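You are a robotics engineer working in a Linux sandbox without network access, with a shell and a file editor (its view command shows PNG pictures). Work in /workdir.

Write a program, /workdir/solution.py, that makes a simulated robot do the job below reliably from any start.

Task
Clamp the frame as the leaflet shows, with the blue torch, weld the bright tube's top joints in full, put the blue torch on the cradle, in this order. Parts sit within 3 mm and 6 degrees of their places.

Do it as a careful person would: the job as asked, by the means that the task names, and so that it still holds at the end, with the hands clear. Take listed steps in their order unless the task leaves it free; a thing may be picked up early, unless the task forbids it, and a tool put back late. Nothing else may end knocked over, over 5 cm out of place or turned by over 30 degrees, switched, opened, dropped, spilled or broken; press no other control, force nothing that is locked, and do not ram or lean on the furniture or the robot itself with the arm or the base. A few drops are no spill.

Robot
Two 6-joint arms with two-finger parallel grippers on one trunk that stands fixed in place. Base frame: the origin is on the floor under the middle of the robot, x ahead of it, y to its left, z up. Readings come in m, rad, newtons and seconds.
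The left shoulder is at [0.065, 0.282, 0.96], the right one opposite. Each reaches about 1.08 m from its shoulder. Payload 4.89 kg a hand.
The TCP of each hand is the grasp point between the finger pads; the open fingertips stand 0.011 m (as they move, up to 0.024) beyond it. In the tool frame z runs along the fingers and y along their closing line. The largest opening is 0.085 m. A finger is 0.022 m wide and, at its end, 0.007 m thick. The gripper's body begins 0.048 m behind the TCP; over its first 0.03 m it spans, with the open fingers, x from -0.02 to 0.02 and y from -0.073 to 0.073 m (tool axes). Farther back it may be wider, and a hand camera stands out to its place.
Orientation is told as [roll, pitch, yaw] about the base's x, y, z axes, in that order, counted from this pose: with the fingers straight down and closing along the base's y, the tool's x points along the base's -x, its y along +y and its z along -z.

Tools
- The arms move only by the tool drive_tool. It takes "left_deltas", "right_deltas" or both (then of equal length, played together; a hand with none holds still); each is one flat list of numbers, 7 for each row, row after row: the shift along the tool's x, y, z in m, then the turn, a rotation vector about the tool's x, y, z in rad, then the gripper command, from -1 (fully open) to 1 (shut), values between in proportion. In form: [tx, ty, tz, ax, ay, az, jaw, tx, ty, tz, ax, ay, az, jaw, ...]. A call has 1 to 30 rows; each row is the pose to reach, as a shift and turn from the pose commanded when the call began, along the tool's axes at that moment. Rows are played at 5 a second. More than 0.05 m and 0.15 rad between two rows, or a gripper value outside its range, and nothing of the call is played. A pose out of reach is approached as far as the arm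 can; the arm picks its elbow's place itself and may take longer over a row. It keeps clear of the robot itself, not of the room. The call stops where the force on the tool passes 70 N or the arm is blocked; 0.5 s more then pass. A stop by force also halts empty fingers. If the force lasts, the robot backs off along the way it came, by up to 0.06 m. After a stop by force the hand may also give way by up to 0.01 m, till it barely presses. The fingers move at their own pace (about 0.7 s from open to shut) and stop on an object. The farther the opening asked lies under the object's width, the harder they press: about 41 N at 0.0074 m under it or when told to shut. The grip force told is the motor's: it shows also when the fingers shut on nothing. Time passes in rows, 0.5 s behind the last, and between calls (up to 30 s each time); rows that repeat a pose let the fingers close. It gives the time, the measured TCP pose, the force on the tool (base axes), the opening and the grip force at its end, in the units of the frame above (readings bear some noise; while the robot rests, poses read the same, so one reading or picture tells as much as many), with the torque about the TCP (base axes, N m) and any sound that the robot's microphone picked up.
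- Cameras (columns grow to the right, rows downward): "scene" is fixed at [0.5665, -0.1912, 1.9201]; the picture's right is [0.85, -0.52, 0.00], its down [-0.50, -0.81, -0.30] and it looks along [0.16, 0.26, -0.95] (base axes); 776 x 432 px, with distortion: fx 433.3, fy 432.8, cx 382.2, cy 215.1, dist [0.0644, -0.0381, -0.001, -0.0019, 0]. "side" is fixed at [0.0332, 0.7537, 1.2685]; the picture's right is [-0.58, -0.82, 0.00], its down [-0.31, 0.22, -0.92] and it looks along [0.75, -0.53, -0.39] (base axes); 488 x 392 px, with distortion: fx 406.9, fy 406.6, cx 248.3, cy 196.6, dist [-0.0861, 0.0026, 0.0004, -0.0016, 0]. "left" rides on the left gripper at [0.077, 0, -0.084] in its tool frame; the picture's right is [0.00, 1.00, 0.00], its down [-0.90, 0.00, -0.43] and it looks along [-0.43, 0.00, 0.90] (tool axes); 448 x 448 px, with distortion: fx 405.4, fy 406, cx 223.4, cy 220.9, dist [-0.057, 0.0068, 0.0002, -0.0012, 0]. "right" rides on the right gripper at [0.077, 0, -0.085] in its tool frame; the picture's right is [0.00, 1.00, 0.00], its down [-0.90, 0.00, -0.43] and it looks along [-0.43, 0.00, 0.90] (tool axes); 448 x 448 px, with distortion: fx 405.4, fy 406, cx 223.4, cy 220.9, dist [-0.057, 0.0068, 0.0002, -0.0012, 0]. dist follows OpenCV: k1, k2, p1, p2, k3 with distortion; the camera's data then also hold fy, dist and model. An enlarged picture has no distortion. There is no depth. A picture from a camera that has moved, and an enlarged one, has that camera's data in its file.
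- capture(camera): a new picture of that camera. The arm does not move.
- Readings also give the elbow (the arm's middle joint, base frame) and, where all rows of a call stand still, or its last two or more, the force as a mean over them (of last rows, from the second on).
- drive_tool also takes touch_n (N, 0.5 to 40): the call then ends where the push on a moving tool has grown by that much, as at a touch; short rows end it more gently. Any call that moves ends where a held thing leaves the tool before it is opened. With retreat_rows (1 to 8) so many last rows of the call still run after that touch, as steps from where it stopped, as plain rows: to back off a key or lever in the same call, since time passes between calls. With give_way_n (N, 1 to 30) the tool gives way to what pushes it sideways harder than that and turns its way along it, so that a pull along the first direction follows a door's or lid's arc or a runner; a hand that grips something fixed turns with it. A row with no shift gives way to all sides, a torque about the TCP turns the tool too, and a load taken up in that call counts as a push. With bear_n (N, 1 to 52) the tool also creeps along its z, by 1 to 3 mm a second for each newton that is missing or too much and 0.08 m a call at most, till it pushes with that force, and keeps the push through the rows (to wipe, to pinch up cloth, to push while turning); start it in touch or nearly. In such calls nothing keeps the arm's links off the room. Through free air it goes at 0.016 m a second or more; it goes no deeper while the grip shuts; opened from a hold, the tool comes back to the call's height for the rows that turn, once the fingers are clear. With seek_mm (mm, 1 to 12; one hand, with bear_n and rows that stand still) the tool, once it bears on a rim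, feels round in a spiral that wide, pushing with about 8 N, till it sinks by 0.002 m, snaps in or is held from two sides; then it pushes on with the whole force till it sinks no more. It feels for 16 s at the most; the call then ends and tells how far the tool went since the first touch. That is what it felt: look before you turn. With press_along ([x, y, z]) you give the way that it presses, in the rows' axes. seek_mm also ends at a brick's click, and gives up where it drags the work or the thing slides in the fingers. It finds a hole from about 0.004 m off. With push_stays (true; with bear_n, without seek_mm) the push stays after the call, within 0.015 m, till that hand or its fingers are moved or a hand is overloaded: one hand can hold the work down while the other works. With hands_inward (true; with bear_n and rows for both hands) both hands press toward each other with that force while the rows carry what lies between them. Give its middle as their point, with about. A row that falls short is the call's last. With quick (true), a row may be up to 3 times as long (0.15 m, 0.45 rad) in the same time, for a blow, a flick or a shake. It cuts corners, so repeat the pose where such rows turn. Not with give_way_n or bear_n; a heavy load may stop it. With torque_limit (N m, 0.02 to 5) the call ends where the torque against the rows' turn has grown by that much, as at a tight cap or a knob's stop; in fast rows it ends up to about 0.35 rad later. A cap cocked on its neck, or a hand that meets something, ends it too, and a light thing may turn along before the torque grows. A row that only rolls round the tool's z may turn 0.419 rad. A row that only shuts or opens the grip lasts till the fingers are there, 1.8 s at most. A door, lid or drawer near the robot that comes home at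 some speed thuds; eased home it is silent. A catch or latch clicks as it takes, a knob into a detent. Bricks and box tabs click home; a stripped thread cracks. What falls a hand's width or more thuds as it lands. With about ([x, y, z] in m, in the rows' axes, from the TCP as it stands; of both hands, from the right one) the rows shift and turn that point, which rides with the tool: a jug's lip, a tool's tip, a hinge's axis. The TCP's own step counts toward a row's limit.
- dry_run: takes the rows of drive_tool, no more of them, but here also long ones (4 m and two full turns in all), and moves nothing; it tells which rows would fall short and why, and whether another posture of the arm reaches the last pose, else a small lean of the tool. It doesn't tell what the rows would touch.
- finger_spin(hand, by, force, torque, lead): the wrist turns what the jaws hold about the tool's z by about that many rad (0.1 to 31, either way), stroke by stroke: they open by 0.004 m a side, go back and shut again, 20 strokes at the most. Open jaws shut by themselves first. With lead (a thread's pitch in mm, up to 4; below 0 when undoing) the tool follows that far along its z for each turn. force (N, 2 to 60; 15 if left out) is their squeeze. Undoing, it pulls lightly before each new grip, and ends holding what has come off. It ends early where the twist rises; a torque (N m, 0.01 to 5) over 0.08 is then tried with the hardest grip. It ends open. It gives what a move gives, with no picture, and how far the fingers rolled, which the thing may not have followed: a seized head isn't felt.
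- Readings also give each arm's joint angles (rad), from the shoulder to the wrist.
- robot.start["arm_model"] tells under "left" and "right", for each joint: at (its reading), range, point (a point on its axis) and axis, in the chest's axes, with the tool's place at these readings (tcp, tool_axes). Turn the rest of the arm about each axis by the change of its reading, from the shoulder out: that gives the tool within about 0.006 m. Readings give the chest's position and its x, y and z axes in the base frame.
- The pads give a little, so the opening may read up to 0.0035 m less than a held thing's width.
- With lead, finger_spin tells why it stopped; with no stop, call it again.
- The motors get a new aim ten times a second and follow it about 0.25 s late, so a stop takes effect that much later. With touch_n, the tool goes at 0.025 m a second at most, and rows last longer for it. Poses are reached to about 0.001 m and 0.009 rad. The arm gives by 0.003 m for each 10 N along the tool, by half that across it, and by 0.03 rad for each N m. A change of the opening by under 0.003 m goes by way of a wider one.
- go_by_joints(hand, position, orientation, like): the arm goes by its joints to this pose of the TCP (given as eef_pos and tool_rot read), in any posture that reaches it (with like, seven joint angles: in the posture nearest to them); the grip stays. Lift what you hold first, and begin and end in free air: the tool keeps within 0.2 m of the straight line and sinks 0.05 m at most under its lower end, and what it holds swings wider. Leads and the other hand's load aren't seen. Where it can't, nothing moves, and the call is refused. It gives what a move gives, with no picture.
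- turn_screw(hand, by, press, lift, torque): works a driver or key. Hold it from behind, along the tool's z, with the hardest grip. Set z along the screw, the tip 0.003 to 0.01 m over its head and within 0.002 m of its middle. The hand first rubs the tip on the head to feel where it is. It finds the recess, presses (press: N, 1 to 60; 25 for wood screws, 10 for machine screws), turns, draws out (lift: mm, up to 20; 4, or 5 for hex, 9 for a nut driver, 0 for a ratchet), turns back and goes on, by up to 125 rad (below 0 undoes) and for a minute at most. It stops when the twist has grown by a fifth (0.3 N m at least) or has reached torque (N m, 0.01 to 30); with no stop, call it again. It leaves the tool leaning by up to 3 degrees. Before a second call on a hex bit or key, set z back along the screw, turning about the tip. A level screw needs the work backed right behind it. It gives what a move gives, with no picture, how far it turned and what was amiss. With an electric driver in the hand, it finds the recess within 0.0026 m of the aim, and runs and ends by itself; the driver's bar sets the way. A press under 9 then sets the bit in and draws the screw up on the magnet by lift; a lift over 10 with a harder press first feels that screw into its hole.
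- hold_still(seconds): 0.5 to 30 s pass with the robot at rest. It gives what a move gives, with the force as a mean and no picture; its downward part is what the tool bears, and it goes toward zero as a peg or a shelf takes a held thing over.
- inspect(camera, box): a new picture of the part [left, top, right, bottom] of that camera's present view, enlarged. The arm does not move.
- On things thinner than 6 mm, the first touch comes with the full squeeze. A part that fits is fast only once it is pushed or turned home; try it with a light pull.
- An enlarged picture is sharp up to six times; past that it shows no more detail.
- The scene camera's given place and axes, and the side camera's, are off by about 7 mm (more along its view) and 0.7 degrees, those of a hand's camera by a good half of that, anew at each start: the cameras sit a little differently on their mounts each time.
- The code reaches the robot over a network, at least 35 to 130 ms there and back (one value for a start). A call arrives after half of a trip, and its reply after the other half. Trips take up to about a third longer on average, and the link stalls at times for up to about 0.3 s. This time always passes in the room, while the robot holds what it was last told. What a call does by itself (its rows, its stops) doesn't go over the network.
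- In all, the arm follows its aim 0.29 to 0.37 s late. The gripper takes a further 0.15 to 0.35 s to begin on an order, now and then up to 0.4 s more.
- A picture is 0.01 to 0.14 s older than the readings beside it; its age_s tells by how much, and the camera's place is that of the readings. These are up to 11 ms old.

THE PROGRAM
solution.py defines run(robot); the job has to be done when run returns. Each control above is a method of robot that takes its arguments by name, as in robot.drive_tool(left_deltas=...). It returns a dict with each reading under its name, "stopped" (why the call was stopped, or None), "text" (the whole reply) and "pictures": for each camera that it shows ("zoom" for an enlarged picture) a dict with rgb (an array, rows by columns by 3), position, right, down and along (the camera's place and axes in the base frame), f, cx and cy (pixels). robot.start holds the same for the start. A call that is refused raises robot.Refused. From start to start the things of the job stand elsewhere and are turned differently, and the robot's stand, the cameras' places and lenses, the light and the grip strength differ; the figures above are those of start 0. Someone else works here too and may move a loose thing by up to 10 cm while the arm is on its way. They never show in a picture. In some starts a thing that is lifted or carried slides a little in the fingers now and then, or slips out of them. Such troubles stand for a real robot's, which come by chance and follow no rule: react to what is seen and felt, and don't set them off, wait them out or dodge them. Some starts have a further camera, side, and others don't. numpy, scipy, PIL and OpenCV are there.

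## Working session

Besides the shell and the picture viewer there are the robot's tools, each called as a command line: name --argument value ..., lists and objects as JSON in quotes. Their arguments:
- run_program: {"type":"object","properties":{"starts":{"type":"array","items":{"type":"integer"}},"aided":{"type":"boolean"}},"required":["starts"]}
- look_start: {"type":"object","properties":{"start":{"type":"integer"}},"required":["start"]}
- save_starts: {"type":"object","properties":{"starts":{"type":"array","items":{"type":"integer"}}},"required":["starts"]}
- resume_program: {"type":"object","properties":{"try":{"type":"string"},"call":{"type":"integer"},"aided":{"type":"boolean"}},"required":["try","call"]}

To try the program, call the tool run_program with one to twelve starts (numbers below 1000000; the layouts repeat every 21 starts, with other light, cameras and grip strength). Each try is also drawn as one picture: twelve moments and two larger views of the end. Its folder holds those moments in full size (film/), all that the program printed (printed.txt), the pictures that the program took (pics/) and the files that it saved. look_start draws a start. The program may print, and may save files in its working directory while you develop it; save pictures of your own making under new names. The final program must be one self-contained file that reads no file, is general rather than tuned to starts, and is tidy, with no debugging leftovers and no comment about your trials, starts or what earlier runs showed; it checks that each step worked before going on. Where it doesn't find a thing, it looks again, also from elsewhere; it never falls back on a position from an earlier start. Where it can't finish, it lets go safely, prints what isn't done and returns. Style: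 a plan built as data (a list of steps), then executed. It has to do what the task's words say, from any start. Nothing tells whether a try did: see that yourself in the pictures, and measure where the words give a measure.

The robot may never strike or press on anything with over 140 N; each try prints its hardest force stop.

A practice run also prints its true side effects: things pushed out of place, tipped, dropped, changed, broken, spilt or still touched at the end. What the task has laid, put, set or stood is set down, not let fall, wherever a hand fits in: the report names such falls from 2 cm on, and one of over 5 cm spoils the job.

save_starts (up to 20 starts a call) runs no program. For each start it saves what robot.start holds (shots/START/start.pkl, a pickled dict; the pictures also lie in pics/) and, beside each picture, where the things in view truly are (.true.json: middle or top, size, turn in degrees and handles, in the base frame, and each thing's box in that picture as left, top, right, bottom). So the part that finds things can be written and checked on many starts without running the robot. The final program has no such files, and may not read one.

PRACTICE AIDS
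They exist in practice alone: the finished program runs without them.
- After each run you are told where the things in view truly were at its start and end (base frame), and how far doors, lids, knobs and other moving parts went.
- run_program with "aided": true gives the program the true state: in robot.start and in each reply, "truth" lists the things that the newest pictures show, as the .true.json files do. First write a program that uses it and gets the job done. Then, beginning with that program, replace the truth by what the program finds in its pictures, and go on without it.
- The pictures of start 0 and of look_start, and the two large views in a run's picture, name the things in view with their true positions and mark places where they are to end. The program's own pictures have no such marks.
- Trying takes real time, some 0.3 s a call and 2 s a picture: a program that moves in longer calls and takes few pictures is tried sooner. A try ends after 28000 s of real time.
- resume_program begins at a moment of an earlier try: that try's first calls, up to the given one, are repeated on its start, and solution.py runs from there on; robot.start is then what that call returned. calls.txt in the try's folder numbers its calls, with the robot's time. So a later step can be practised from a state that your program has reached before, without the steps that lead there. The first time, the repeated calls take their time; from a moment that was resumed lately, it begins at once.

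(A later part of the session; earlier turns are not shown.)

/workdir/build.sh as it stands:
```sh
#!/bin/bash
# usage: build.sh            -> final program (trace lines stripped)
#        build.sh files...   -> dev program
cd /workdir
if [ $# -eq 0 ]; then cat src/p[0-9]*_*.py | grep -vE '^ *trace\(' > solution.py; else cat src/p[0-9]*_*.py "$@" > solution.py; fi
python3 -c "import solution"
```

```bash
cd /workdir; cat src/p8_fit.py src/p9_plan.py dev/log.py dev/main.py dev/dv.py
```

```text
# ------------------------------------------------------------------------------- loading the fixture

IN_THE_PADS = (4, 0.5, 4, 0.7, 6, 0.7)      # the slack of a held part, in the tool's axes


class Fitter(Surveyor):
    """Takes the loose parts and seats them."""

    def seat(self, kind, place):
        """Bring a part to its place, by way of the table where no one grasp does it."""
        cell, goal = self.cell, self.cell.bench @ place
        for _ in range(5):
            self.survey()
            parts = sorted((part for part in cell.loose if part.kind is kind), key=lambda part: cell.effort(part, goal))
            if not parts:
                raise Setback(f"no loose {kind.name} is in sight")
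            for part in parts:
                self.examine(part)
                if self.accept(part, goal):
                    return
                transfer = cell.next_transfer(part, part.pose, goal)
                if transfer:
                    break
            else:
                self.push_free(parts, goal)
                continue
            trace("  transfer", transfer.hand, "final" if transfer.final else "stage", round(transfer.cost, 1), transfer.width, transfer.opening, untwist(transfer.grasp))
            self.pick(part, transfer)
            part = self.put(transfer.hand, transfer.target, transfer.final)
            if transfer.final and self.check(part, goal):
                return
        raise Setback(f"the {kind.name} does not get to its place")

    def accept(self, part, goal):
        """Count a part as fitted if it sits in its place."""
        if not any(np.all(np.less(apart(part.pose @ symmetry, goal), (2.2, 4))) for symmetry in part.kind.symmetries):
            return False
        self.cell.loose.remove(part)
        self.cell.fitted.append(Part(part.kind, goal))
        return True

    def check(self, part, goal):
        views = [self.view(hand, part.corners(), 20) for hand in HANDS if norm(self.arms.aims[hand][:3, 3] - part.centre) < 450]
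        found = fit(views, part.kind.shape, part.pose, self.blockers(part), (2, 2, 2, 3, 3, 3))
        trace("  check", round(found.support, 2), round(found.length), untwist(inv(part.pose) @ found.pose))
        part.pose = found.pose
        return found.support > 0.45 and self.accept(part, goal)

    def push_free(self, parts, goal):
        for part in parts:
            shove = self.cell.shove(part, goal)
            if shove:
                hand, way_in, end = shove
                self.park(OTHER[hand])
                self.approach(hand, 0, way_in, part)
                self.cell.loose.remove(part)
                blocked = self.arms.glide(hand, [end], 5, touch_n=20)
                self.arms.glide(hand, [shift(*6 * unit(way_in[-1][:3, 3] - end[:3, 3])) @ self.arms.aims[hand]])
                self.cell.loose.append(Part(part.kind, shift(*(end - way_in[-1])[:3, 3]) @ part.pose, 3.0))
                if blocked:
                    raise Setback(f"the {part.kind.name} does not slide")
                return
        raise Setback(f"no hand can take a {parts[0].kind.name}")

    def approach(self, hand, opening, way_in, part):
        """Go gently to a part, after a last look that it is still there."""
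        self.arms.grip(hand, opening)
        self.travel(hand, way_in[0])
        view = self.view(hand, part.corners(), 15)
        if view.shows(part.corners(), self.blockers(part)).mean() > 0.3 and not self.unmoved(part, [view]):
            self.cell.loose.remove(part)
            raise Setback(f"the {part.kind.name} has moved")
        if self.arms.glide(hand, way_in[1:], 5, touch_n=8):
            raise Setback("the hand met something on its way in")

    def pick(self, part, transfer):
        hand, arms = transfer.hand, self.arms
        way_in, way_out = self.cell.pick_ways(part, transfer)
        self.park(OTHER[hand])
        self.approach(hand, transfer.opening, [*way_in, transfer.source @ transfer.grasp], part)
        arms.grip(hand, 0)
        trace("  grip", arms.opening(hand), arms.force(hand), arms.readings[hand + "_wrist_torque"], untwist(inv(transfer.source @ transfer.grasp) @ arms.tool(hand)))
        self.cell.loose.remove(part)
        if not -3.5 < arms.opening(hand) - transfer.width < 2:
            arms.grip(hand, transfer.opening)
            arms.glide(hand, way_in[::-1])
            raise Setback(f"the fingers did not close well on the {part.kind.name}")
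        self.loads[hand] = Part(part.kind, inv(transfer.grasp))
        if arms.glide(hand, way_out[:1], 4, touch_n=25):
            raise Setback(f"the {part.kind.name} does not come up")
        arms.glide(hand, way_out[1:])

    def measure_load(self, hand, helped):
        """See how a part sits in the fingers, with the other hand's camera too if it is to be helped."""
        load = self.loads[hand]
        for _ in range(2):
            held = Part(load.kind, self.arms.tool(hand) @ load.pose)
            views = [self.view(hand, held.corners(), 15)]
            if helped and self.vantage(OTHER[hand], held.corners(), load.kind.ranges, views):
                views.append(self.view(OTHER[hand], held.corners(), 35))
            tool = self.arms.tool(hand)
            found = max((method(views, load.kind.shape, held.pose, self.blockers(), IN_THE_PADS, tool) for method in (fit, search)),
                        key=lambda found: found.support)
            trace("  load", len(views), round(found.support, 2), round(found.length), untwist(inv(tool) @ found.pose @ inv(load.pose)), found.spread)
            if found.support > 0.5:
                load.pose = inv(tool) @ found.pose
                return
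        raise Setback(f"the {load.kind.name} is not seen in the fingers")

    def hover(self, hand, target):
        """Hold the load over a target; tells whether that can be done as it sits in the fingers."""
        tool = target @ inv(self.loads[hand].pose)
        way = self.cell.place_way(hand, tool, self.riding(hand), self.obstacles(hand), 0.0)
        if way is None:
            return False
        if np.any(np.greater(apart(self.arms.aims[hand], way[-1]), (14, 12))):
            if not self.try_travel(hand, way[0]):
                return False
            way = way[1:]
        if way:
            self.arms.glide(hand, way[-1:] if len(way) > 2 else way)
        return True

    def put(self, hand, target, precisely):
        """Set the load down at the target and let go of it."""
        arms, load = self.arms, self.loads[hand]
        for _ in range(3):
            if not self.hover(hand, target):
                break
            self.measure_load(hand, precisely)
            if not self.hover(hand, target):
                break
            tool = target @ inv(load.pose)
            if self.lower(hand, tool, load.kind.entry) < (1.5 if precisely else 5):
                return self.release(hand)
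            arms.glide(hand, [shift(z=HOVER) @ tool])
        raise Setback(f"the {load.kind.name} cannot be put in its place as it is held")

    def lower(self, hand, tool, entry):
        """Go down till the load bears, and tell how far short of the tool pose that is."""
        arms = self.arms
        arms.glide(hand, [shift(z=entry) @ tool], 6)
        trace("  above", untwist(arms.tool(hand) @ inv(tool))[3:], arms.tool(hand)[:3, 3] - tool[:3, 3], arms.force(hand))
        arms.aims[hand] = arms.tool(hand)
        touched = arms.glide(hand, [shift(z=-6) @ tool], 3, touch_n=9)
        trace("  lowered", touched, untwist(arms.tool(hand) @ inv(tool))[3:], arms.tool(hand)[:3, 3] - tool[:3, 3], arms.force(hand), arms.readings[hand + "_wrist_torque"])
        if not touched:
            arms.glide(hand, [arms.tool(hand)])
        return arms.tool(hand)[2, 3] - tool[2, 3]

    def release(self, hand):
        arms, load = self.arms, self.loads[hand]
        part = Part(load.kind, arms.tool(hand) @ load.pose, 0.5)
        self.loads[hand] = None
        self.cell.loose.append(part)
        arms.grip(hand, arms.opening(hand) + RELEASE_PLAY)
        arms.glide(hand, [shift(z=HOVER) @ arms.aims[hand]], 8)
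        return part

    def put_aside(self, hand):
        """Set the load down at a free place that suits the way it is held."""
        cell, load = self.cell, self.loads[hand]
        self.park(OTHER[hand])
        for rest in load.kind.rests:
            places, room = cell.resting_places(load, rest)
            places = np.concatenate([places @ symmetry for symmetry in load.kind.symmetries])
            tools = places @ inv(load.pose)
            costs = (cell.ease(hand, tools) - np.tile(room, len(load.kind.symmetries)) / 25
                     + norm(tools[:, :3, 3] - self.arms.aims[hand][:3, 3], axis=1) / 300
                     + np.abs(cell.posture(hand, tools).roll) / 200)
            for index in np.argsort(costs)[:60:5]:
                if np.isfinite(costs[index]) and self.hover(hand, places[index]):
                    self.lower(hand, shift(z=-8) @ tools[index], HOVER)
                    self.release(hand)
                    return
        raise Setback(f"no place to put the {load.kind.name} down")

    def recover(self):
        """After a setback: leave both hands empty."""
        for hand in HANDS:
            if self.loads[hand] and self.arms.opening(hand) < 2:
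                self.loads[hand] = None
            if self.loads[hand]:
                self.put_aside(hand)


# -------------------------------------------------------------------------------------------- plan

PLAN = [
    ("find the fixture", Fitter.find_fixture),
    ("seat the far left nest", Fitter.seat, NEST, shift(75, 75)),
    ("seat the far right nest", Fitter.seat, NEST, shift(75, -75)),
    ("seat the near left nest", Fitter.seat, NEST, shift(-75, 75) @ turn("z", 180)),
    ("seat the near right nest", Fitter.seat, NEST, shift(-75, -75) @ turn("z", 180)),
    ("lay the right beam in its nests", Fitter.seat, BEAM, shift(0, -75, 18.5)),
    ("lay the left beam in its nests", Fitter.seat, BEAM, shift(0, 75, 18.5)),
    ("lay the bright tube in its saddles", Fitter.seat, TUBE, shift(TUBE_X, 0, 18.5) @ turn("z", 90)),
]
ATTEMPTS = 5


def carry_out(job, title, action, *arguments):
    """Try a step till it works; tells whether it did."""
    for _ in range(ATTEMPTS):
        try:
            action(job, *arguments)
            return True
        except Setback as setback:
            print(f"{title}: {setback}")
            job.recover()
    return False


def run(robot):
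    job = Fitter(robot)
    for number, step in enumerate(PLAN):
        if not carry_out(job, *step):
            print("Not done: " + "; ".join(title for title, *_ in PLAN[number:]))
            return


import pickle, time, traceback
np.set_printoptions(precision=2, suppress=True, linewidth=200)
import builtins
TRACE = []
def trace(*a): TRACE.append(" ".join(str(round(x, 2) if isinstance(x, float) else x) for x in a))
def print(*a): trace(*a); builtins.print(*a)
LOG = []; TAG = [""]; TRUTH = {}
class Spy:
    "records truth and the time"
    def __init__(s, robot): s.r = robot; s.start = robot.start; s.Refused = robot.Refused; s.truth = robot.start.get("truth"); s.t = 0; s.calls = 0
    def __getattr__(s, name):
        def call(**kw):
            r = getattr(s.r, name)(**kw); s.calls += 1
            if r.get("truth"): s.truth = r["truth"]
            if "t" in r: s.t = r["t"]
            odd = [x for x in r["text"].split("\n") if not x.startswith(("left_", "right_", "t:", "chest")) and "joints allow" not in x and x.strip()]
            if name != "inspect" and odd and not (len(odd) == 1 and "as much as was asked" in odd[0]): trace("   [%s t=%s]" % (name, s.t), " | ".join(odd)[:400])
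            return r
        return call
_view = Mover.view
def view(self, camera, points=None, margin=0.0):
    v = _view(self, camera, points, margin)
    LOG.append(dict(tag=TAG[0], camera=camera, rgb=cv2.imencode(".png", v.image.astype(np.uint8))[1], f=v.focal, cx=v.centre[0] + .5, cy=v.centre[1] + .5, pose=v.pose, body=v.body,
                    truth=self.arms.robot.truth, tools={h: self.arms.tool(h) for h in HANDS}, openings={h: self.arms.opening(h) for h in HANDS}, bench=self.cell.bench, t=self.arms.robot.t,
                    loose=[(p.kind.name, p.pose, p.doubt) for p in self.cell.loose], fitted=[(p.kind.name, p.pose, p.doubt) for p in self.cell.fitted],
                    loads={h: p and (p.kind.name, p.pose) for h, p in self.loads.items()}, points=points, levers=dict(self.cell.levers)))
    v.number = len(LOG) - 1
    return v
Mover.view = view
def save_log(): open("trace.txt", "w").write("\n".join(TRACE) + "\n"); pickle.dump(LOG, open("log.pkl", "wb"))
def true_pose(t):
    T = shift(*np.array(t["centre"]) * 1000)
    if t["name"] == "yellow nest": return T @ turn("z", t["yaw"] - 90) @ shift(-2.95, 0, -4.5), NEST
    return T @ shift(z=0.5) @ turn("z", t["yaw"]), BEAM if t["name"] == "dark beam" else TUBE


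import base64, copy
STATES = {}
KINDS = {k.name: k for k in STOCK}
def snapshot(job):
    c = job.cell; P = lambda p: p and (p.kind.name, p.pose, p.doubt)
    return dict(shoulders=c.shoulders, bench=c.bench, leaflet=c.leaflet, levers=dict(c.levers), cradle=c.cradle, torch=c.torch, loose=[P(p) for p in c.loose], fitted=[P(p) for p in c.fitted],
                loads={h: P(p) for h, p in job.loads.items()}, aims=dict(job.arms.aims), asked=dict(job.arms.asked), mounts=dict(job.cameras.mounts),
                lenses={n: dict(f=l["f"], cx=l["cx"], cy=l["cy"], rgb=np.zeros(np.shape(l["rgb"])[:2] + (0,))) for n, l in job.cameras.lenses.items()},
                readings={k: v for k, v in job.arms.readings.items() if k not in ("pictures", "truth")}, extra={k: v for k, v in vars(job).items() if k not in ("arms", "cameras", "cell", "loads")})
def restore(cls, robot, S):
    job = cls.__new__(cls); P = lambda p: p and Part(KINDS[p[0]], p[1], p[2])
    job.arms = a = Arms.__new__(Arms); a.robot, a.readings, a.aims, a.asked = robot, S["readings"], S["aims"], S["asked"]
    job.cameras = k = Cameras.__new__(Cameras); k.robot, k.arms, k.lenses, k.mounts = robot, a, S["lenses"], S["mounts"]
    job.cell = c = Cell(S["shoulders"]); c.bench, c.leaflet, c.levers, c.cradle, c.torch = (S[n] for n in ("bench", "leaflet", "levers", "cradle", "torch"))
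    c.loose, c.fitted = [P(p) for p in S["loose"]], [P(p) for p in S["fitted"]]; job.loads = {h: P(p) for h, p in S["loads"].items()}
    vars(job).update(S["extra"]); return job
JOB = [c for c in list(globals().values()) if isinstance(c, type) and issubclass(c, Mover)][-1]
def run(robot):
    spy = Spy(robot); t0 = time.time(); first = 0
    if "RESUME" in globals():
        first, S = pickle.loads(base64.b64decode(RESUME)); job = restore(JOB, spy, S); spy.calls = S.get("calls", 0)
    else: job = JOB(spy)
    try:
        if "experiment" in globals(): experiment(job)
        else:
          for number, step in list(enumerate(PLAN))[first:globals().get("LAST_STEP")]:
            STATES[number] = dict(snapshot(job), calls=spy.calls); TAG[0] = step[0]
            trace("== %d %s   call %d view %d t %.0f real %.0f" % (number, step[0], spy.calls, len(LOG), spy.t, time.time() - t0))
            if not carry_out(job, *step): print("NOT DONE"); break
          else: STATES[number + 1] = dict(snapshot(job), calls=spy.calls); print("== end   call %d t %.0f real %.0f" % (spy.calls, spy.t, time.time() - t0))
    except Exception:
        trace(traceback.format_exc()); builtins.print(traceback.format_exc()[-300:])
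    save_log(); pickle.dump(STATES, open("states.pkl", "wb"))
"dev helpers: load modules, draw overlays"
import glob,json,time,sys,pickle
trace=lambda *a: print(*[round(x,2) if isinstance(x,float) else x for x in a])
for f in sorted(glob.glob('src/p[0-9]*_*.py')): exec(compile(open(f).read(),f,'exec'))
np.set_printoptions(precision=1,suppress=True,linewidth=200)
CUBE=np.array(list(itertools.product((-1,1),repeat=3)),float)
CE=[(i,j) for i in range(8) for j in range(i) if np.abs(CUBE[i]-CUBE[j]).sum()==2]
def pj(pose,f,c,P):
    q=apply(inv(pose),P); return f*q[...,:2]/q[...,2:]+c,q[...,2]
def draw_boxes(im,pose,f,c,boxes,col=(0,255,0),S=2):
    for b in boxes:
        uv,z=pj(pose,f,c,apply(b,CUBE))
        if z.min()<10: continue
        uv=(uv+.5)*S-.5
        for i,j in CE: cv2.line(im,tuple((uv[i]*16).astype(int).tolist()),tuple((uv[j]*16).astype(int).tolist()),col,1,cv2.LINE_AA,4)
def big(rgb,S=2,g=0.75): return cv2.resize((255*(np.asarray(rgb)[...,::-1]/255.)**g).astype(np.uint8),None,fx=S,fy=S,interpolation=cv2.INTER_CUBIC)
def hcat(ims):
    h=max(i.shape[0] for i in ims); return np.hstack([np.pad(i,((0,h-i.shape[0]),(0,4),(0,0))) for i in ims])
def vcat(ims):
    w=max(i.shape[1] for i in ims); return np.vstack([np.pad(i,((0,4),(0,w-i.shape[1]),(0,0))) for i in ims])
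def grid(ims,n): return vcat([hcat(ims[i:i+n]) for i in range(0,len(ims),n)])
HE9={'left':np.array([-0.8,-2.3,-2.3,*np.degrees([0.0033,-0.0013,-0.002])]),'right':np.array([-3.8,-0.3,5.2,*np.degrees([0.006,-0.0050,0.0005])])}
def picpose(c): return frame(np.array(c['position'])*1000,c['along'],c['right'])
def loadpic(path):
    c=json.load(open(path[:-4]+'.json')); c['rgb']=cv2.imread(path)[...,::-1].copy(); return c
CAMERA_MOUNT = shift(77, 0, -84.3) @ turn("z", 90) @ turn("x", -25.5)
def loadlog(run):
    L=pickle.load(open(glob.glob(f'runs/{run}/log.pkl')[0],'rb'))
    for e in L:
        e['rgb']=cv2.imdecode(e['rgb'],1); e['view']=View(e,e['pose'],e['body'])
    return L
def true_pose(t):
    T = shift(*np.array(t["centre"]) * 1000)
    if t["name"] == "yellow nest": return T @ turn("z", t["yaw"] - 90) @ shift(-2.95, 0, -4.5), NEST
    return T @ shift(z=0.5) @ turn("z", t["yaw"]), BEAM if t["name"] == "dark beam" else TUBE
def truths(L):
    seen={}
    for e in L:
        for t in e["truth"] or []:
            if t["name"] in ("yellow nest", "dark beam", "bright tube"): seen[tuple(t["centre"])] = t
    return sorted(seen.values(),key=lambda t:t['centre'][1])
def draw_shape(im,view,shape,pose,S=2,col=(0,255,0),blockers=()):
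    n,o,t=edge_runs(view,shape,pose,blockers)
    for p in ((view.project(apply(pose,shape.runs[n][:,::2].reshape(-1,3)))+.5)*S-.5): cv2.circle(im,tuple((p*16).astype(int).tolist()),10,col,-1,cv2.LINE_AA,4)
def mkcell(bench):
    c=Cell({'left':np.array([60,420,960.]),'right':np.array([60,-420,960.])}); c.bench=bench; c.cradle=c.torch=bench@CRADLE_PLACE; return c
def mkjob(bench):
    j=Surveyor.__new__(Surveyor); j.cell=mkcell(bench); j.loads=dict.fromkeys(HANDS); return j
KINDS={k.name:k for k in STOCK}
class FakeArms(Arms):
    def __init__(s,tools,openings):
        s.aims=dict(tools); s.asked=dict(openings); s.readings={}; s.tracks=[]
    def tool(s,h): return s.aims[h]
    def opening(s,h): return s.asked[h]
    def force(s,h): return np.zeros(3)
    def drive(s,tracks,**o):
        for h,t in tracks.items():
            for k,(a,b) in enumerate(zip([s.aims[h],*t],t)):
                d,an=apart(a,b)
                if d>49 or an>8.4: print('LONG ROW',h,k,len(t),round(d),round(an,1))
            s.aims[h]=t[-1]; s.tracks.append((h,t))
        return False
def job_at(run,n,step=1):
    L=loadlog(run); e=L[n]; S=pickle.load(open(f'runs/{run}/states.pkl','rb')); S=S[max(S)]
    j=JOBC.__new__(JOBC); j.cell=c=mkcell(e['bench']); c.leaflet=S['leaflet']; c.levers=e['levers']; c.shoulders=S['shoulders']
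    c.loose=[Part(KINDS[k],p,d) for k,p,d in e['loose']]; c.fitted=[Part(KINDS[k],p,d) for k,p,d in e['fitted']]
    j.loads={h:l and Part(KINDS[l[0]],l[1]) for h,l in e['loads'].items()}; j.arms=FakeArms(e['tools'],e['openings'])
    j.cameras=Cameras.__new__(Cameras); j.cameras.mounts=S['mounts']; return j,L
JOBC=[c for c in list(globals().values()) if isinstance(c,type) and issubclass(c,Mover)][-1]
```

```bash
cd /workdir; ./build.sh dev/log.py dev/main.py
```

```text
(no output)
```

run_program --starts '[0,1,3,9,2,4]' --aided true

```text
start 0: the program ran to its end; ended at 570 s after 261 calls; force stops 0; side effects: none; picture: runs/012_start0/film.png
truly, at the start (base frame, m): yellow nest middle [0.671, 0.374, 0.756], turned -94.0 degrees; yellow nest middle [0.637, 0.136, 0.754], turned 10.0 degrees; yellow nest middle [0.684, 0.306, 0.756], turned -89.0 degrees; yellow nest middle [0.771, -0.178, 0.756], turned -105.0 degrees; dark beam middle [0.833, 0.452, 0.752], turned 153.0 degrees; dark beam middle [0.915, 0.582, 0.752], turned -172.0 degrees; bright tube middle [0.677, 0.494, 0.752], turned 114.0 degrees; blue torch middle [0.925, -0.259, 0.806], turned -90.0 degrees; cradle top [0.925, -0.27, 0.813], turned -90.0 degrees; right fixture clamp lever middle [0.817, -0.113, 0.833], turned to 60.0 degrees (shut 0.0, open 60.0); right fixture clamp arm middle [0.817, -0.018, 0.861], turned to 80.0 degrees (shut -2.0, open 82.0); left fixture clamp arm middle [0.817, 0.218, 0.861], turned to 80.0 degrees (shut -2.0, open 82.0); left fixture clamp lever middle [0.817, 0.313, 0.833], turned to 60.0 degrees (shut 0.0, open 60.0); blue torch trigger middle [0.925, -0.24, 0.853], slid to -0.0 (shut 0.0, open 0.005)
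truly, at the end (base frame, m): yellow nest middle [0.923, 0.175, 0.776], turned 90.0 degrees; yellow nest middle [0.767, 0.175, 0.776], turned -90.0 degrees; yellow nest middle [0.923, 0.025, 0.776], turned 90.0 degrees; yellow nest middle [0.767, 0.025, 0.776], turned -90.0 degrees; dark beam middle [0.845, 0.024, 0.79], turned 180.0 degrees; dark beam middle [0.845, 0.175, 0.79], turned 180.0 degrees; bright tube middle [0.87, 0.099, 0.79], turned 90.0 degrees; blue torch middle [0.925, -0.259, 0.806], turned -90.0 degrees; cradle top [0.925, -0.27, 0.813], turned -90.0 degrees; right fixture clamp arm middle [0.817, -0.018, 0.861], turned to 80.0 degrees (shut -2.0, open 82.0); left fixture clamp arm middle [0.817, 0.218, 0.861], turned to 80.0 degrees (shut -2.0, open 82.0); right fixture clamp lever middle [0.817, -0.113, 0.833], turned to 60.0 degrees (shut 0.0, open 60.0); left fixture clamp lever middle [0.817, 0.313, 0.833], turned to 60.0 degrees (shut 0.0, open 60.0); blue torch trigger middle [0.925, -0.24, 0.853], slid to -0.0 (shut 0.0, open 0.005); leaflet middle [1.169, 0.297, 0.872], turned -78.0 degrees; orange welder switch middle [1.158, -0.194, 0.88], turned to 90.0 degrees (shut 0.0, open 90.0)
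truly, parts that move: right fixture clamp lever turns from 0 (shut) to 60 (open) degrees: 60 at the start, 60 to 60 on the way, 60 at the end; right fixture clamp arm turns from -2 (shut) to 82 (open) degrees: 80 at the start, 80 to 80 on the way, 80 at the end; left fixture clamp arm turns from -2 (shut) to 82 (open) degrees: 80 at the start, 80 to 80 on the way, 80 at the end; left fixture clamp lever turns from 0 (shut) to 60 (open) degrees: 60 at the start, 60 to 60 on the way, 60 at the end; blue torch trigger slides from 0 (shut) to 5 (open) mm: -0 at the start, -0 to -0 on the way, -0 at the end; orange welder switch turns from 0 (shut) to 90 (open) degrees: 90 at the start, 90 to 90 on the way, 90 at the end; orange welder dial turns from -120 (shut) to 120 (open) degrees: -0 at the start, -0 to -0 on the way, -0 at the end
lay the left beam in its nests: the beam is not where it was seen
== end   call 261 t 569 real 682

start 1: the program ran to its end; ended at 504 s after 216 calls; force stops 0; side effects: none; picture: runs/012_start1/film.png
truly, at the start (base frame, m): yellow nest middle [0.695, 0.396, 0.756], turned -89.0 degrees; yellow nest middle [0.639, 0.084, 0.757], turned 57.0 degrees; yellow nest middle [0.712, -0.031, 0.756], turned 0.0 degrees; yellow nest middle [0.743, -0.314, 0.756], turned -1.0 degrees; dark beam middle [0.928, 0.328, 0.752], turned 160.0 degrees; dark beam middle [0.905, 0.523, 0.752], turned 135.0 degrees; bright tube middle [0.739, 0.291, 0.752], turned 122.0 degrees; blue torch middle [0.925, -0.309, 0.806], turned -90.0 degrees; cradle top [0.925, -0.32, 0.813], turned -90.0 degrees; left fixture clamp arm middle [0.817, 0.168, 0.861], turned to 80.0 degrees (shut -2.0, open 82.0); left fixture clamp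 lever middle [0.817, 0.263, 0.833], turned to 60.0 degrees (shut 0.0, open 60.0); right fixture clamp lever middle [0.817, -0.163, 0.833], turned to 60.0 degrees (shut 0.0, open 60.0); right fixture clamp arm middle [0.817, -0.068, 0.861], turned to 80.0 degrees (shut -2.0, open 82.0); blue torch trigger middle [0.925, -0.29, 0.853], slid to -0.0 (shut 0.0, open 0.005)
truly, at the end (base frame, m): yellow nest middle [0.767, 0.125, 0.776], turned -90.0 degrees; yellow nest middle [0.923, 0.125, 0.776], turned 90.0 degrees; yellow nest middle [0.767, -0.025, 0.776], turned -90.0 degrees; yellow nest middle [0.923, -0.025, 0.776], turned 90.0 degrees; dark beam middle [0.846, -0.026, 0.79], turned -180.0 degrees; dark beam middle [0.905, 0.523, 0.752], turned 135.0 degrees; bright tube middle [0.739, 0.291, 0.752], turned 122.0 degrees; blue torch middle [0.925, -0.309, 0.806], turned -90.0 degrees; cradle top [0.925, -0.32, 0.813], turned -90.0 degrees; right fixture clamp arm middle [0.817, -0.068, 0.861], turned to 80.0 degrees (shut -2.0, open 82.0); right fixture clamp lever middle [0.817, -0.163, 0.833], turned to 60.0 degrees (shut 0.0, open 60.0); left fixture clamp arm middle [0.817, 0.168, 0.861], turned to 80.0 degrees (shut -2.0, open 82.0); left fixture clamp lever middle [0.817, 0.263, 0.833], turned to 60.0 degrees (shut 0.0, open 60.0); blue torch trigger middle [0.925, -0.29, 0.853], slid to -0.0 (shut 0.0, open 0.005)
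truly, parts that move: left fixture clamp arm turns from -2 (shut) to 82 (open) degrees: 80 at the start, 80 to 80 on the way, 80 at the end; left fixture clamp lever turns from 0 (shut) to 60 (open) degrees: 60 at the start, 60 to 60 on the way, 60 at the end; right fixture clamp lever turns from 0 (shut) to 60 (open) degrees: 60 at the start, 60 to 60 on the way, 60 at the end; right fixture clamp arm turns from -2 (shut) to 82 (open) degrees: 80 at the start, 80 to 80 on the way, 80 at the end; blue torch trigger slides from 0 (shut) to 5 (open) mm: -0 at the start, -0 to -0 on the way, -0 at the end; orange welder switch turns from 0 (shut) to 90 (open) degrees: 90 at the start, 90 to 90 on the way, 90 at the end; orange welder dial turns from -120 (shut) to 120 (open) degrees: -0 at the start, -0 to -0 on the way, -0 at the end
lay the right beam in its nests: the beam is not where it was seen
lay the right beam in its nests: the beam is not where it was seen
lay the right beam in its nests: the beam is not where it was seen
lay the right beam in its nests: the beam is not where it was seen
lay the right beam in its nests: the beam is not where it was seen
NOT DONE

start 3: the program ran to its end; ended at 885 s after 364 calls; force stops 0; side effects: none; picture: runs/012_start3/film.png
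truly, at the start (base frame, m): yellow nest middle [0.65, 0.198, 0.754], turned 61.0 degrees; yellow nest middle [0.634, -0.073, 0.754], turned 37.0 degrees; yellow nest middle [0.755, -0.37, 0.756], turned -172.0 degrees; yellow nest middle [0.846, -0.257, 0.756], turned -93.0 degrees; dark beam middle [0.884, 0.282, 0.752], turned 167.0 degrees; dark beam middle [0.84, 0.445, 0.752], turned -68.0 degrees; bright tube middle [0.734, 0.322, 0.752], turned 103.0 degrees; blue torch middle [0.925, -0.359, 0.806], turned -90.0 degrees; cradle top [0.925, -0.37, 0.813], turned -90.0 degrees; left fixture clamp arm middle [0.817, 0.118, 0.861], turned to 80.0 degrees (shut -2.0, open 82.0); left fixture clamp lever middle [0.817, 0.213, 0.833], turned to 60.0 degrees (shut 0.0, open 60.0); blue torch trigger middle [0.925, -0.34, 0.853], slid to -0.0 (shut 0.0, open 0.005); right fixture clamp lever middle [0.817, -0.213, 0.833], turned to 60.0 degrees (shut 0.0, open 60.0); right fixture clamp arm middle [0.817, -0.118, 0.861], turned to 80.0 degrees (shut -2.0, open 82.0)
truly, at the end (base frame, m): yellow nest middle [0.767, 0.075, 0.776], turned -90.0 degrees; yellow nest middle [0.767, -0.075, 0.776], turned -90.0 degrees; yellow nest middle [0.922, 0.075, 0.776], turned 90.0 degrees; yellow nest middle [0.923, -0.075, 0.776], turned 90.0 degrees; dark beam middle [0.845, -0.075, 0.79], turned -180.0 degrees; dark beam middle [0.84, 0.445, 0.752], turned -68.0 degrees; bright tube middle [0.734, 0.322, 0.752], turned 103.0 degrees; blue torch middle [0.925, -0.359, 0.806], turned -90.0 degrees; cradle top [0.925, -0.37, 0.813], turned -90.0 degrees; right fixture clamp arm middle [0.817, -0.118, 0.861], turned to 80.0 degrees (shut -2.0, open 82.0); left fixture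 clamp arm middle [0.817, 0.118, 0.861], turned to 80.0 degrees (shut -2.0, open 82.0); right fixture clamp lever middle [0.817, -0.213, 0.833], turned to 60.0 degrees (shut 0.0, open 60.0); left fixture clamp lever middle [0.817, 0.213, 0.833], turned to 60.0 degrees (shut 0.0, open 60.0); blue torch trigger middle [0.925, -0.34, 0.853], slid to -0.0 (shut 0.0, open 0.005)
truly, parts that move: left fixture clamp arm turns from -2 (shut) to 82 (open) degrees: 80 at the start, 80 to 80 on the way, 80 at the end; left fixture clamp lever turns from 0 (shut) to 60 (open) degrees: 60 at the start, 60 to 60 on the way, 60 at the end; blue torch trigger slides from 0 (shut) to 5 (open) mm: -0 at the start, -0 to -0 on the way, -0 at the end; right fixture clamp lever turns from 0 (shut) to 60 (open) degrees: 60 at the start, 60 to 60 on the way, 60 at the end; right fixture clamp arm turns from -2 (shut) to 82 (open) degrees: 80 at the start, 80 to 80 on the way, 80 at the end; orange welder switch turns from 0 (shut) to 90 (open) degrees: 90 at the start, 90 to 90 on the way, 90 at the end; orange welder dial turns from -120 (shut) to 120 (open) degrees: -0 at the start, -0 to -0 on the way, -0 at the end
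seat the far left nest: stopped in row 10 (left hand): the held thing left the tool; the commanded pose is now the measured one
lay the right beam in its nests: the beam is not where it was seen
lay the right beam in its nests: the hand met something on its way in
lay the right beam in its nests: the beam is not where it was seen
lay the right beam in its nests: the beam is not where it was seen
lay the right beam in its nests: the beam is not where it was seen
NOT DONE

start 9: the program ran to its end; ended at 587 s after 271 calls; force stops 0; side effects: none; picture: runs/012_start9/film.png
truly, at the start (base frame, m): yellow nest middle [0.676, 0.232, 0.757], turned 0.0 degrees; yellow nest middle [0.676, 0.142, 0.757], turned 0.0 degrees; yellow nest middle [0.656, -0.232, 0.756], turned -108.0 degrees; yellow nest middle [0.835, -0.19, 0.756], turned 104.0 degrees; dark beam middle [0.905, 0.372, 0.752], turned -156.0 degrees; dark beam middle [0.762, 0.513, 0.752], turned 97.0 degrees; bright tube middle [0.72, 0.337, 0.752], turned -159.0 degrees; blue torch middle [0.925, -0.259, 0.806], turned -90.0 degrees; cradle top [0.925, -0.27, 0.813], turned -90.0 degrees; left fixture clamp arm middle [0.817, 0.218, 0.861], turned to 80.0 degrees (shut -2.0, open 82.0); left fixture clamp lever middle [0.817, 0.313, 0.833], turned to 60.0 degrees (shut 0.0, open 60.0); right fixture clamp arm middle [0.817, -0.018, 0.861], turned to 80.0 degrees (shut -2.0, open 82.0); right fixture clamp lever middle [0.817, -0.113, 0.833], turned to 60.0 degrees (shut 0.0, open 60.0)
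truly, at the end (base frame, m): yellow nest middle [0.923, 0.175, 0.776], turned 90.0 degrees; yellow nest middle [0.767, 0.175, 0.776], turned -91.0 degrees; yellow nest middle [0.767, 0.025, 0.776], turned -90.0 degrees; yellow nest middle [0.923, 0.025, 0.776], turned 90.0 degrees; dark beam middle [0.846, 0.026, 0.79], turned 180.0 degrees; dark beam middle [0.845, 0.175, 0.79], turned 0.0 degrees; bright tube middle [0.87, 0.1, 0.79], turned -90.0 degrees; blue torch middle [0.925, -0.259, 0.806], turned -90.0 degrees; cradle top [0.925, -0.27, 0.813], turned -90.0 degrees; left fixture clamp arm middle [0.817, 0.218, 0.861], turned to 80.0 degrees (shut -2.0, open 82.0); right fixture clamp arm middle [0.817, -0.018, 0.861], turned to 80.0 degrees (shut -2.0, open 82.0); left fixture clamp lever middle [0.817, 0.313, 0.833], turned to 60.0 degrees (shut 0.0, open 60.0); right fixture clamp lever middle [0.817, -0.113, 0.833], turned to 60.0 degrees (shut 0.0, open 60.0); blue torch trigger middle [0.925, -0.24, 0.853], slid to -0.0 (shut 0.0, open 0.005); leaflet middle [1.206, 0.336, 0.872], turned -98.0 degrees; orange welder switch middle [1.158, -0.194, 0.88], turned to 90.0 degrees (shut 0.0, open 90.0)
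truly, parts that move: left fixture clamp arm turns from -2 (shut) to 82 (open) degrees: 80 at the start, 80 to 80 on the way, 80 at the end; left fixture clamp lever turns from 0 (shut) to 60 (open) degrees: 60 at the start, 60 to 60 on the way, 60 at the end; right fixture clamp arm turns from -2 (shut) to 82 (open) degrees: 80 at the start, 80 to 80 on the way, 80 at the end; right fixture clamp lever turns from 0 (shut) to 60 (open) degrees: 60 at the start, 60 to 60 on the way, 60 at the end; blue torch trigger slides from 0 (shut) to 5 (open) mm: -0 at the start, -0 to -0 on the way, -0 at the end; orange welder switch turns from 0 (shut) to 90 (open) degrees: 90 at the start, 90 to 90 on the way, 90 at the end; orange welder dial turns from -120 (shut) to 120 (open) degrees: -0 at the start, -0 to -0 on the way, -0 at the end
lay the right beam in its nests: the beam is not where it was seen
lay the right beam in its nests: the beam is not where it was seen
lay the left beam in its nests: the beam is not where it was seen
lay the bright tube in its saddles: the tube is not where it was seen
lay the bright tube in its saddles: the tube is not where it was seen
== end   call 271 t 587 real 751

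start 2: the program ran to its end; ended at 716 s after 328 calls; force stops 0; side effects: none; picture: runs/012_start2/film.png
truly, at the start (base frame, m): yellow nest middle [0.683, 0.018, 0.754], turned 12.0 degrees; yellow nest middle [0.819, -0.346, 0.756], turned 41.0 degrees; yellow nest middle [0.909, -0.31, 0.756], turned -100.0 degrees; yellow nest middle [1.036, -0.203, 0.756], turned -64.0 degrees; dark beam middle [0.912, 0.247, 0.752], turned 167.0 degrees; dark beam middle [0.95, 0.322, 0.752], turned 1.0 degrees; bright tube middle [0.946, 0.421, 0.752], turned 0.0 degrees; blue torch middle [0.975, -0.409, 0.806], turned -90.0 degrees; cradle top [0.975, -0.42, 0.813], turned -90.0 degrees; right fixture clamp lever middle [0.867, -0.263, 0.833], turned to 60.0 degrees (shut 0.0, open 60.0); right fixture clamp arm middle [0.867, -0.168, 0.861], turned to 80.0 degrees (shut -2.0, open 82.0); left fixture clamp arm middle [0.867, 0.068, 0.861], turned to 80.0 degrees (shut -2.0, open 82.0); left fixture clamp lever middle [0.867, 0.163, 0.833], turned to 60.0 degrees (shut 0.0, open 60.0); blue torch trigger middle [0.975, -0.39, 0.853], slid to -0.0 (shut 0.0, open 0.005)
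truly, at the end (base frame, m): yellow nest middle [0.973, 0.025, 0.776], turned 90.0 degrees; yellow nest middle [0.973, -0.125, 0.776], turned 90.0 degrees; yellow nest middle [0.817, 0.025, 0.776], turned -90.0 degrees; yellow nest middle [0.817, -0.125, 0.776], turned -90.0 degrees; dark beam middle [0.895, -0.124, 0.79], turned 180.0 degrees; dark beam middle [0.894, 0.025, 0.79], turned 0.0 degrees; bright tube middle [0.92, -0.05, 0.79], turned 90.0 degrees; blue torch middle [0.975, -0.409, 0.806], turned -90.0 degrees; cradle top [0.975, -0.42, 0.813], turned -90.0 degrees; right fixture clamp arm middle [0.867, -0.168, 0.861], turned to 80.0 degrees (shut -2.0, open 82.0); left fixture clamp arm middle [0.867, 0.068, 0.861], turned to 80.0 degrees (shut -2.0, open 82.0); right fixture clamp lever middle [0.867, -0.263, 0.833], turned to 60.0 degrees (shut 0.0, open 60.0); left fixture clamp lever middle [0.867, 0.163, 0.833], turned to 60.0 degrees (shut 0.0, open 60.0); blue torch trigger middle [0.975, -0.39, 0.853], slid to -0.0 (shut 0.0, open 0.005); orange welder switch middle [1.208, -0.344, 0.88], turned to 90.0 degrees (shut 0.0, open 90.0); leaflet middle [1.288, 0.143, 0.873], turned -72.0 degrees
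truly, parts that move: right fixture clamp lever turns from 0 (shut) to 60 (open) degrees: 60 at the start, 60 to 60 on the way, 60 at the end; right fixture clamp arm turns from -2 (shut) to 82 (open) degrees: 80 at the start, 80 to 80 on the way, 80 at the end; left fixture clamp arm turns from -2 (shut) to 82 (open) degrees: 80 at the start, 80 to 80 on the way, 80 at the end; left fixture clamp lever turns from 0 (shut) to 60 (open) degrees: 60 at the start, 60 to 60 on the way, 60 at the end; blue torch trigger slides from 0 (shut) to 5 (open) mm: -0 at the start, -0 to -0 on the way, -0 at the end; orange welder switch turns from 0 (shut) to 90 (open) degrees: 90 at the start, 90 to 90 on the way, 90 at the end; orange welder dial turns from -120 (shut) to 120 (open) degrees: -0 at the start, -0 to -0 on the way, -0 at the end
seat the near left nest: the nest cannot be put in its place as it is held
lay the right beam in its nests: the beam has moved
lay the right beam in its nests: the beam has moved
== end   call 328 t 716 real 903

start 4: the program ran to its end; ended at 544 s after 238 calls; force stops 0; side effects: none; picture: runs/012_start4/film.png
truly, at the start (base frame, m): yellow nest middle [0.676, 0.082, 0.757], turned 0.0 degrees; yellow nest middle [1.022, -0.085, 0.756], turned -18.0 degrees; yellow nest middle [0.631, -0.165, 0.754], turned -162.0 degrees; yellow nest middle [0.719, -0.39, 0.756], turned 72.0 degrees; dark beam middle [1.038, 0.201, 0.752], turned 94.0 degrees; dark beam middle [0.831, 0.142, 0.752], turned -180.0 degrees; bright tube middle [0.69, 0.192, 0.752], turned -172.0 degrees; blue torch middle [0.925, -0.409, 0.806], turned -90.0 degrees; cradle top [0.925, -0.42, 0.813], turned -90.0 degrees; left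 fixture clamp arm middle [0.817, 0.068, 0.861], turned to 80.0 degrees (shut -2.0, open 82.0); right fixture clamp lever middle [0.817, -0.263, 0.833], turned to 60.0 degrees (shut 0.0, open 60.0); left fixture clamp lever middle [0.817, 0.163, 0.833], turned to 60.0 degrees (shut 0.0, open 60.0); right fixture clamp arm middle [0.817, -0.168, 0.861], turned to 80.0 degrees (shut -2.0, open 82.0); blue torch trigger middle [0.925, -0.39, 0.853], slid to -0.0 (shut 0.0, open 0.005)
truly, at the end (base frame, m): yellow nest middle [0.923, 0.025, 0.776], turned 90.0 degrees; yellow nest middle [0.767, -0.125, 0.776], turned -90.0 degrees; yellow nest middle [0.767, 0.025, 0.776], turned -90.0 degrees; yellow nest middle [0.923, -0.125, 0.776], turned 90.0 degrees; dark beam middle [1.038, 0.201, 0.752], turned 94.0 degrees; dark beam middle [0.831, 0.142, 0.752], turned -180.0 degrees; bright tube middle [0.69, 0.192, 0.752], turned -172.0 degrees; blue torch middle [0.925, -0.409, 0.806], turned -90.0 degrees; cradle top [0.925, -0.42, 0.813], turned -90.0 degrees; left fixture clamp lever middle [0.817, 0.163, 0.833], turned to 60.0 degrees (shut 0.0, open 60.0); leaflet middle [1.209, 0.142, 0.872], turned -89.0 degrees; left fixture clamp arm middle [0.817, 0.068, 0.861], turned to 80.0 degrees (shut -2.0, open 82.0)
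truly, parts that move: left fixture clamp arm turns from -2 (shut) to 82 (open) degrees: 80 at the start, 80 to 80 on the way, 80 at the end; right fixture clamp lever turns from 0 (shut) to 60 (open) degrees: 60 at the start, 60 to 60 on the way, 60 at the end; left fixture clamp lever turns from 0 (shut) to 60 (open) degrees: 60 at the start, 60 to 60 on the way, 60 at the end; right fixture clamp arm turns from -2 (shut) to 82 (open) degrees: 80 at the start, 80 to 80 on the way, 80 at the end; blue torch trigger slides from 0 (shut) to 5 (open) mm: -0 at the start, -0 to -0 on the way, -0 at the end; orange welder switch turns from 0 (shut) to 90 (open) degrees: 90 at the start, 90 to 90 on the way, 90 at the end; orange welder dial turns from -120 (shut) to 120 (open) degrees: -0 at the start, -0 to -0 on the way, -0 at the end
lay the right beam in its nests: the beam is not where it was seen
lay the right beam in its nests: the beam is not where it was seen
lay the right beam in its nests: the beam is not where it was seen
lay the right beam in its nests: the beam is not where it was seen
lay the right beam in its nests: the beam is not where it was seen
NOT DONE
```

```bash
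cd /workdir; for s in 1 4; do echo "--- $s"; sed -n '/== 5/,$p' runs/012_start$s/trace.txt | cut -c1-170 | head -50; done
```

```text
--- 1
== 5 lay the right beam in its nests   call 144 view 51 t 338 real 433
   unmoved tube 0.79 389 [ 0.02 -0.06 -0.02 -1.63  0.29 -0.16]
   unmoved beam 0.92 523 [ 0.05 -0.   -0.05 -0.28 -0.52  0.03]
   unmoved beam 0.88 522 [-0.03 -0.02 -0.11 -1.44 -0.3   0.06]
   examine beam 0.68 891 [-0.36  0.31 -0.13  0.   -0.01 -0.17] [ 83.1  277.89 -19.63]
  transfer left final 2.7 25.0 41.0 [ -17.29    0.     26.72 -179.32   -0.     15.69]
   unmoved beam 0.86 328 [-1.13 -0.09 -0.7  -0.1  -0.07  0.04]
  grip 25.2 [-0.2  0.6  0. ] [-0.04, -0.21, 0.0] [ 0.52 -0.64 -0.02 -0.11  0.08  0.06]
  load 2 0.65 633 [ 0.18  0.59 -0.7  -0.31 -1.14  0.26] [0.11 0.11 0.14 0.65 0.12 0.15]
  above [-0.27  0.14  0.2 ] [-0.05  0.19 18.06] [ 0.9 -0.3 -2.9]
  lowered True [ 0.24 -0.66 -0.07] [ 0.45 -0.11  0.46] [-1.2 -0.6 -1.1] [-0.02, -0.05, 0.0]
  check 0.65 615 [-0.27  0.33 -1.25 -5.01 -0.61  0.13]
   unmoved tube 0.82 389 [ 0.02 -0.07 -0.02 -1.6   0.36 -0.17]
   unmoved beam 0.88 522 [-0.04 -0.02 -0.11 -1.43 -0.29  0.06]
   unmoved beam 0.74 394 [ 0.37  0.35 -0.02  1.44 -0.38 -0.05]
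   examine beam 0.53 675 [ 0.05  0.11  0.01  0.01 -0.    0.81] [  0.99 -75.42  17.52]
lay the right beam in its nests: the beam is not where it was seen
   unmoved tube 0.81 389 [ 0.   -0.07 -0.02 -1.61  0.31 -0.17]
   unmoved beam 0.88 522 [-0.04 -0.02 -0.11 -1.44 -0.29  0.06]
   beam [-20.54 -77.89  12.5 ] 0.64 0.63 452
   beam [-19.75 -55.01  12.5 ] 0.45 0.55 483
   beam [ 18.   -36.37  12.5 ] 0.44 0.33 476
   beam [-67.28 -27.58  12.5 ] 0.42 0.33 523
   examine beam 0.36 694 [ 5.31  2.26  0.04 -0.   -0.    0.16] [-15.23 -75.63  12.54]
lay the right beam in its nests: the beam is not where it was seen
   unmoved tube 0.81 389 [ 0.01 -0.06 -0.02 -1.61  0.31 -0.16]
   unmoved beam 0.88 522 [-0.05 -0.02 -0.11 -1.44 -0.28  0.05]
   beam [-20.62 -77.9   12.5 ] 0.64 0.64 452
   beam [-20.25 -55.03  12.5 ] 0.45 0.55 483
   beam [ 17.41 -36.31  12.5 ] 0.44 0.35 474
   beam [-67.26 -27.62  12.5 ] 0.42 0.29 523
   examine beam 0.31 724 [-5.13  1.95  0.05  0.   -0.    0.18] [-25.75 -75.95  12.54]
lay the right beam in its nests: the beam is not where it was seen
   unmoved tube 0.81 389 [ 0.02 -0.07 -0.02 -1.61  0.3  -0.16]
   unmoved beam 0.88 522 [-0.04 -0.03 -0.11 -1.44 -0.29  0.06]
   beam [-20.68 -77.91  12.5 ] 0.64 0.64 452
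   beam [-19.77 -55.02  12.5 ] 0.45 0.55 483
   beam [ 17.7  -36.34  12.5 ] 0.44 0.34 476
   beam [-67.26 -27.79  12.5 ] 0.42 0.33 523
   examine beam 0.33 694 [ 5.62  2.35  0.04 -0.    0.    0.16] [-15.06 -75.56  12.54]
lay the right beam in its nests: the beam is not where it was seen
   unmoved tube 0.8 389 [ 0.   -0.06 -0.02 -1.6   0.3  -0.16]
   unmoved beam 0.88 522 [-0.04 -0.02 -0.11 -1.43 -0.29  0.06]
   beam [-20.51 -77.89  12.5 ] 0.64 0.63 452
   beam [-19.73 -55.01  12.5 ] 0.45 0.56 483
   beam [ 16.84 -37.    12.5 ] 0.44 0.34 444
   beam [-67.23 -27.99  12.5 ] 0.42 0.32 523
   examine beam 0.34 704 [ 5.49  2.6  -0.04 -0.   -0.01 -1.87] [-15.03 -75.28  12.46]
lay the right beam in its nests: the beam is not where it was seen
NOT DONE
--- 4
== 5 lay the right beam in its nests   call 176 view 60 t 390 real 484
   unmoved tube 0.81 389 [-0.05 -0.04 -0.04  2.51  0.35 -0.19]
   unmoved beam 0.81 523 [-0.08 -0.01 -0.12 -2.6   0.54 -0.14]
   unmoved beam 0.8 443 [-0.09 -0.23 -0.03 -1.4  -0.06  0.15]
   examine beam 0.68 881 [ 0.13 -0.22  0.02 -0.01 -0.    0.01] [-13.86 191.13 -19.48]
   examine beam 0.47 999 [-0.37 -0.44 -0.09 -0.01 -0.01  0.19] [193.47 251.   -19.6 ]
lay the right beam in its nests: the beam is not where it was seen
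   unmoved tube 0.81 389 [-0.04 -0.04 -0.04  2.52  0.35 -0.19]
   unmoved beam 0.82 443 [-0.27 -0.06 -0.03 -1.52 -0.05  0.21]
   beam [193.01 251.35 -19.5 ] 0.81 0.82 523
   examine beam 0.68 891 [-0.08 -0.04 -0.02 -0.01  0.    0.01] [-13.95 191.09 -19.5 ]
   examine beam 0.47 999 [-0.15 -0.49 -0.07 -0.01 -0.01  0.14] [193.51 251.24 -19.57]
lay the right beam in its nests: the beam is not where it was seen
   unmoved tube 0.81 389 [-0.05 -0.04 -0.04  2.52  0.35 -0.2 ]
   unmoved beam 0.82 443 [-0.17 -0.02 -0.02 -1.53 -0.1   0.18]
   beam [193.01 251.36 -19.5 ] 0.81 0.82 523
   examine beam 0.72 871 [ 0.16  0.2  -0.03 -0.01 -0.01  0.03] [-13.78 191.29 -19.53]
   examine beam 0.48 999 [-0.04 -0.57 -0.05 -0.01  0.    0.28] [193.58 251.35 -19.56]
lay the right beam in its nests: the beam is not where it was seen
   unmoved tube 0.81 389 [-0.05 -0.04 -0.04  2.51  0.35 -0.2 ]
   unmoved beam 0.82 443 [-0.29 -0.2  -0.04 -1.52 -0.09  0.15]
   beam [193.02 251.34 -19.51] 0.81 0.83 523
   examine beam 0.61 881 [-0.34 -0.13 -0.   -0.01  0.01 -0.01] [-14.12 191.16 -19.53]
   examine beam 0.51 999 [-0.15 -0.23 -0.08 -0.01 -0.01  0.14] [193.26 251.21 -19.58]
lay the right beam in its nests: the beam is not where it was seen
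   unmoved tube 0.81 389 [-0.05 -0.04 -0.04  2.51  0.35 -0.2 ]
   unmoved beam 0.82 443 [ 0.01 -0.08 -0.02 -1.51 -0.09  0.17]
   beam [193.01 251.36 -19.5 ] 0.81 0.83 523
   examine beam 0.67 881 [ 0.02  0.17 -0.   -0.01 -0.01  0.05] [-14.1  191.33 -19.54]
   examine beam 0.46 998 [-0.13 -0.75 -0.08 -0.01 -0.01  0.27] [193.77 251.27 -19.59]
lay the right beam in its nests: the beam is not where it was seen
NOT DONE
```

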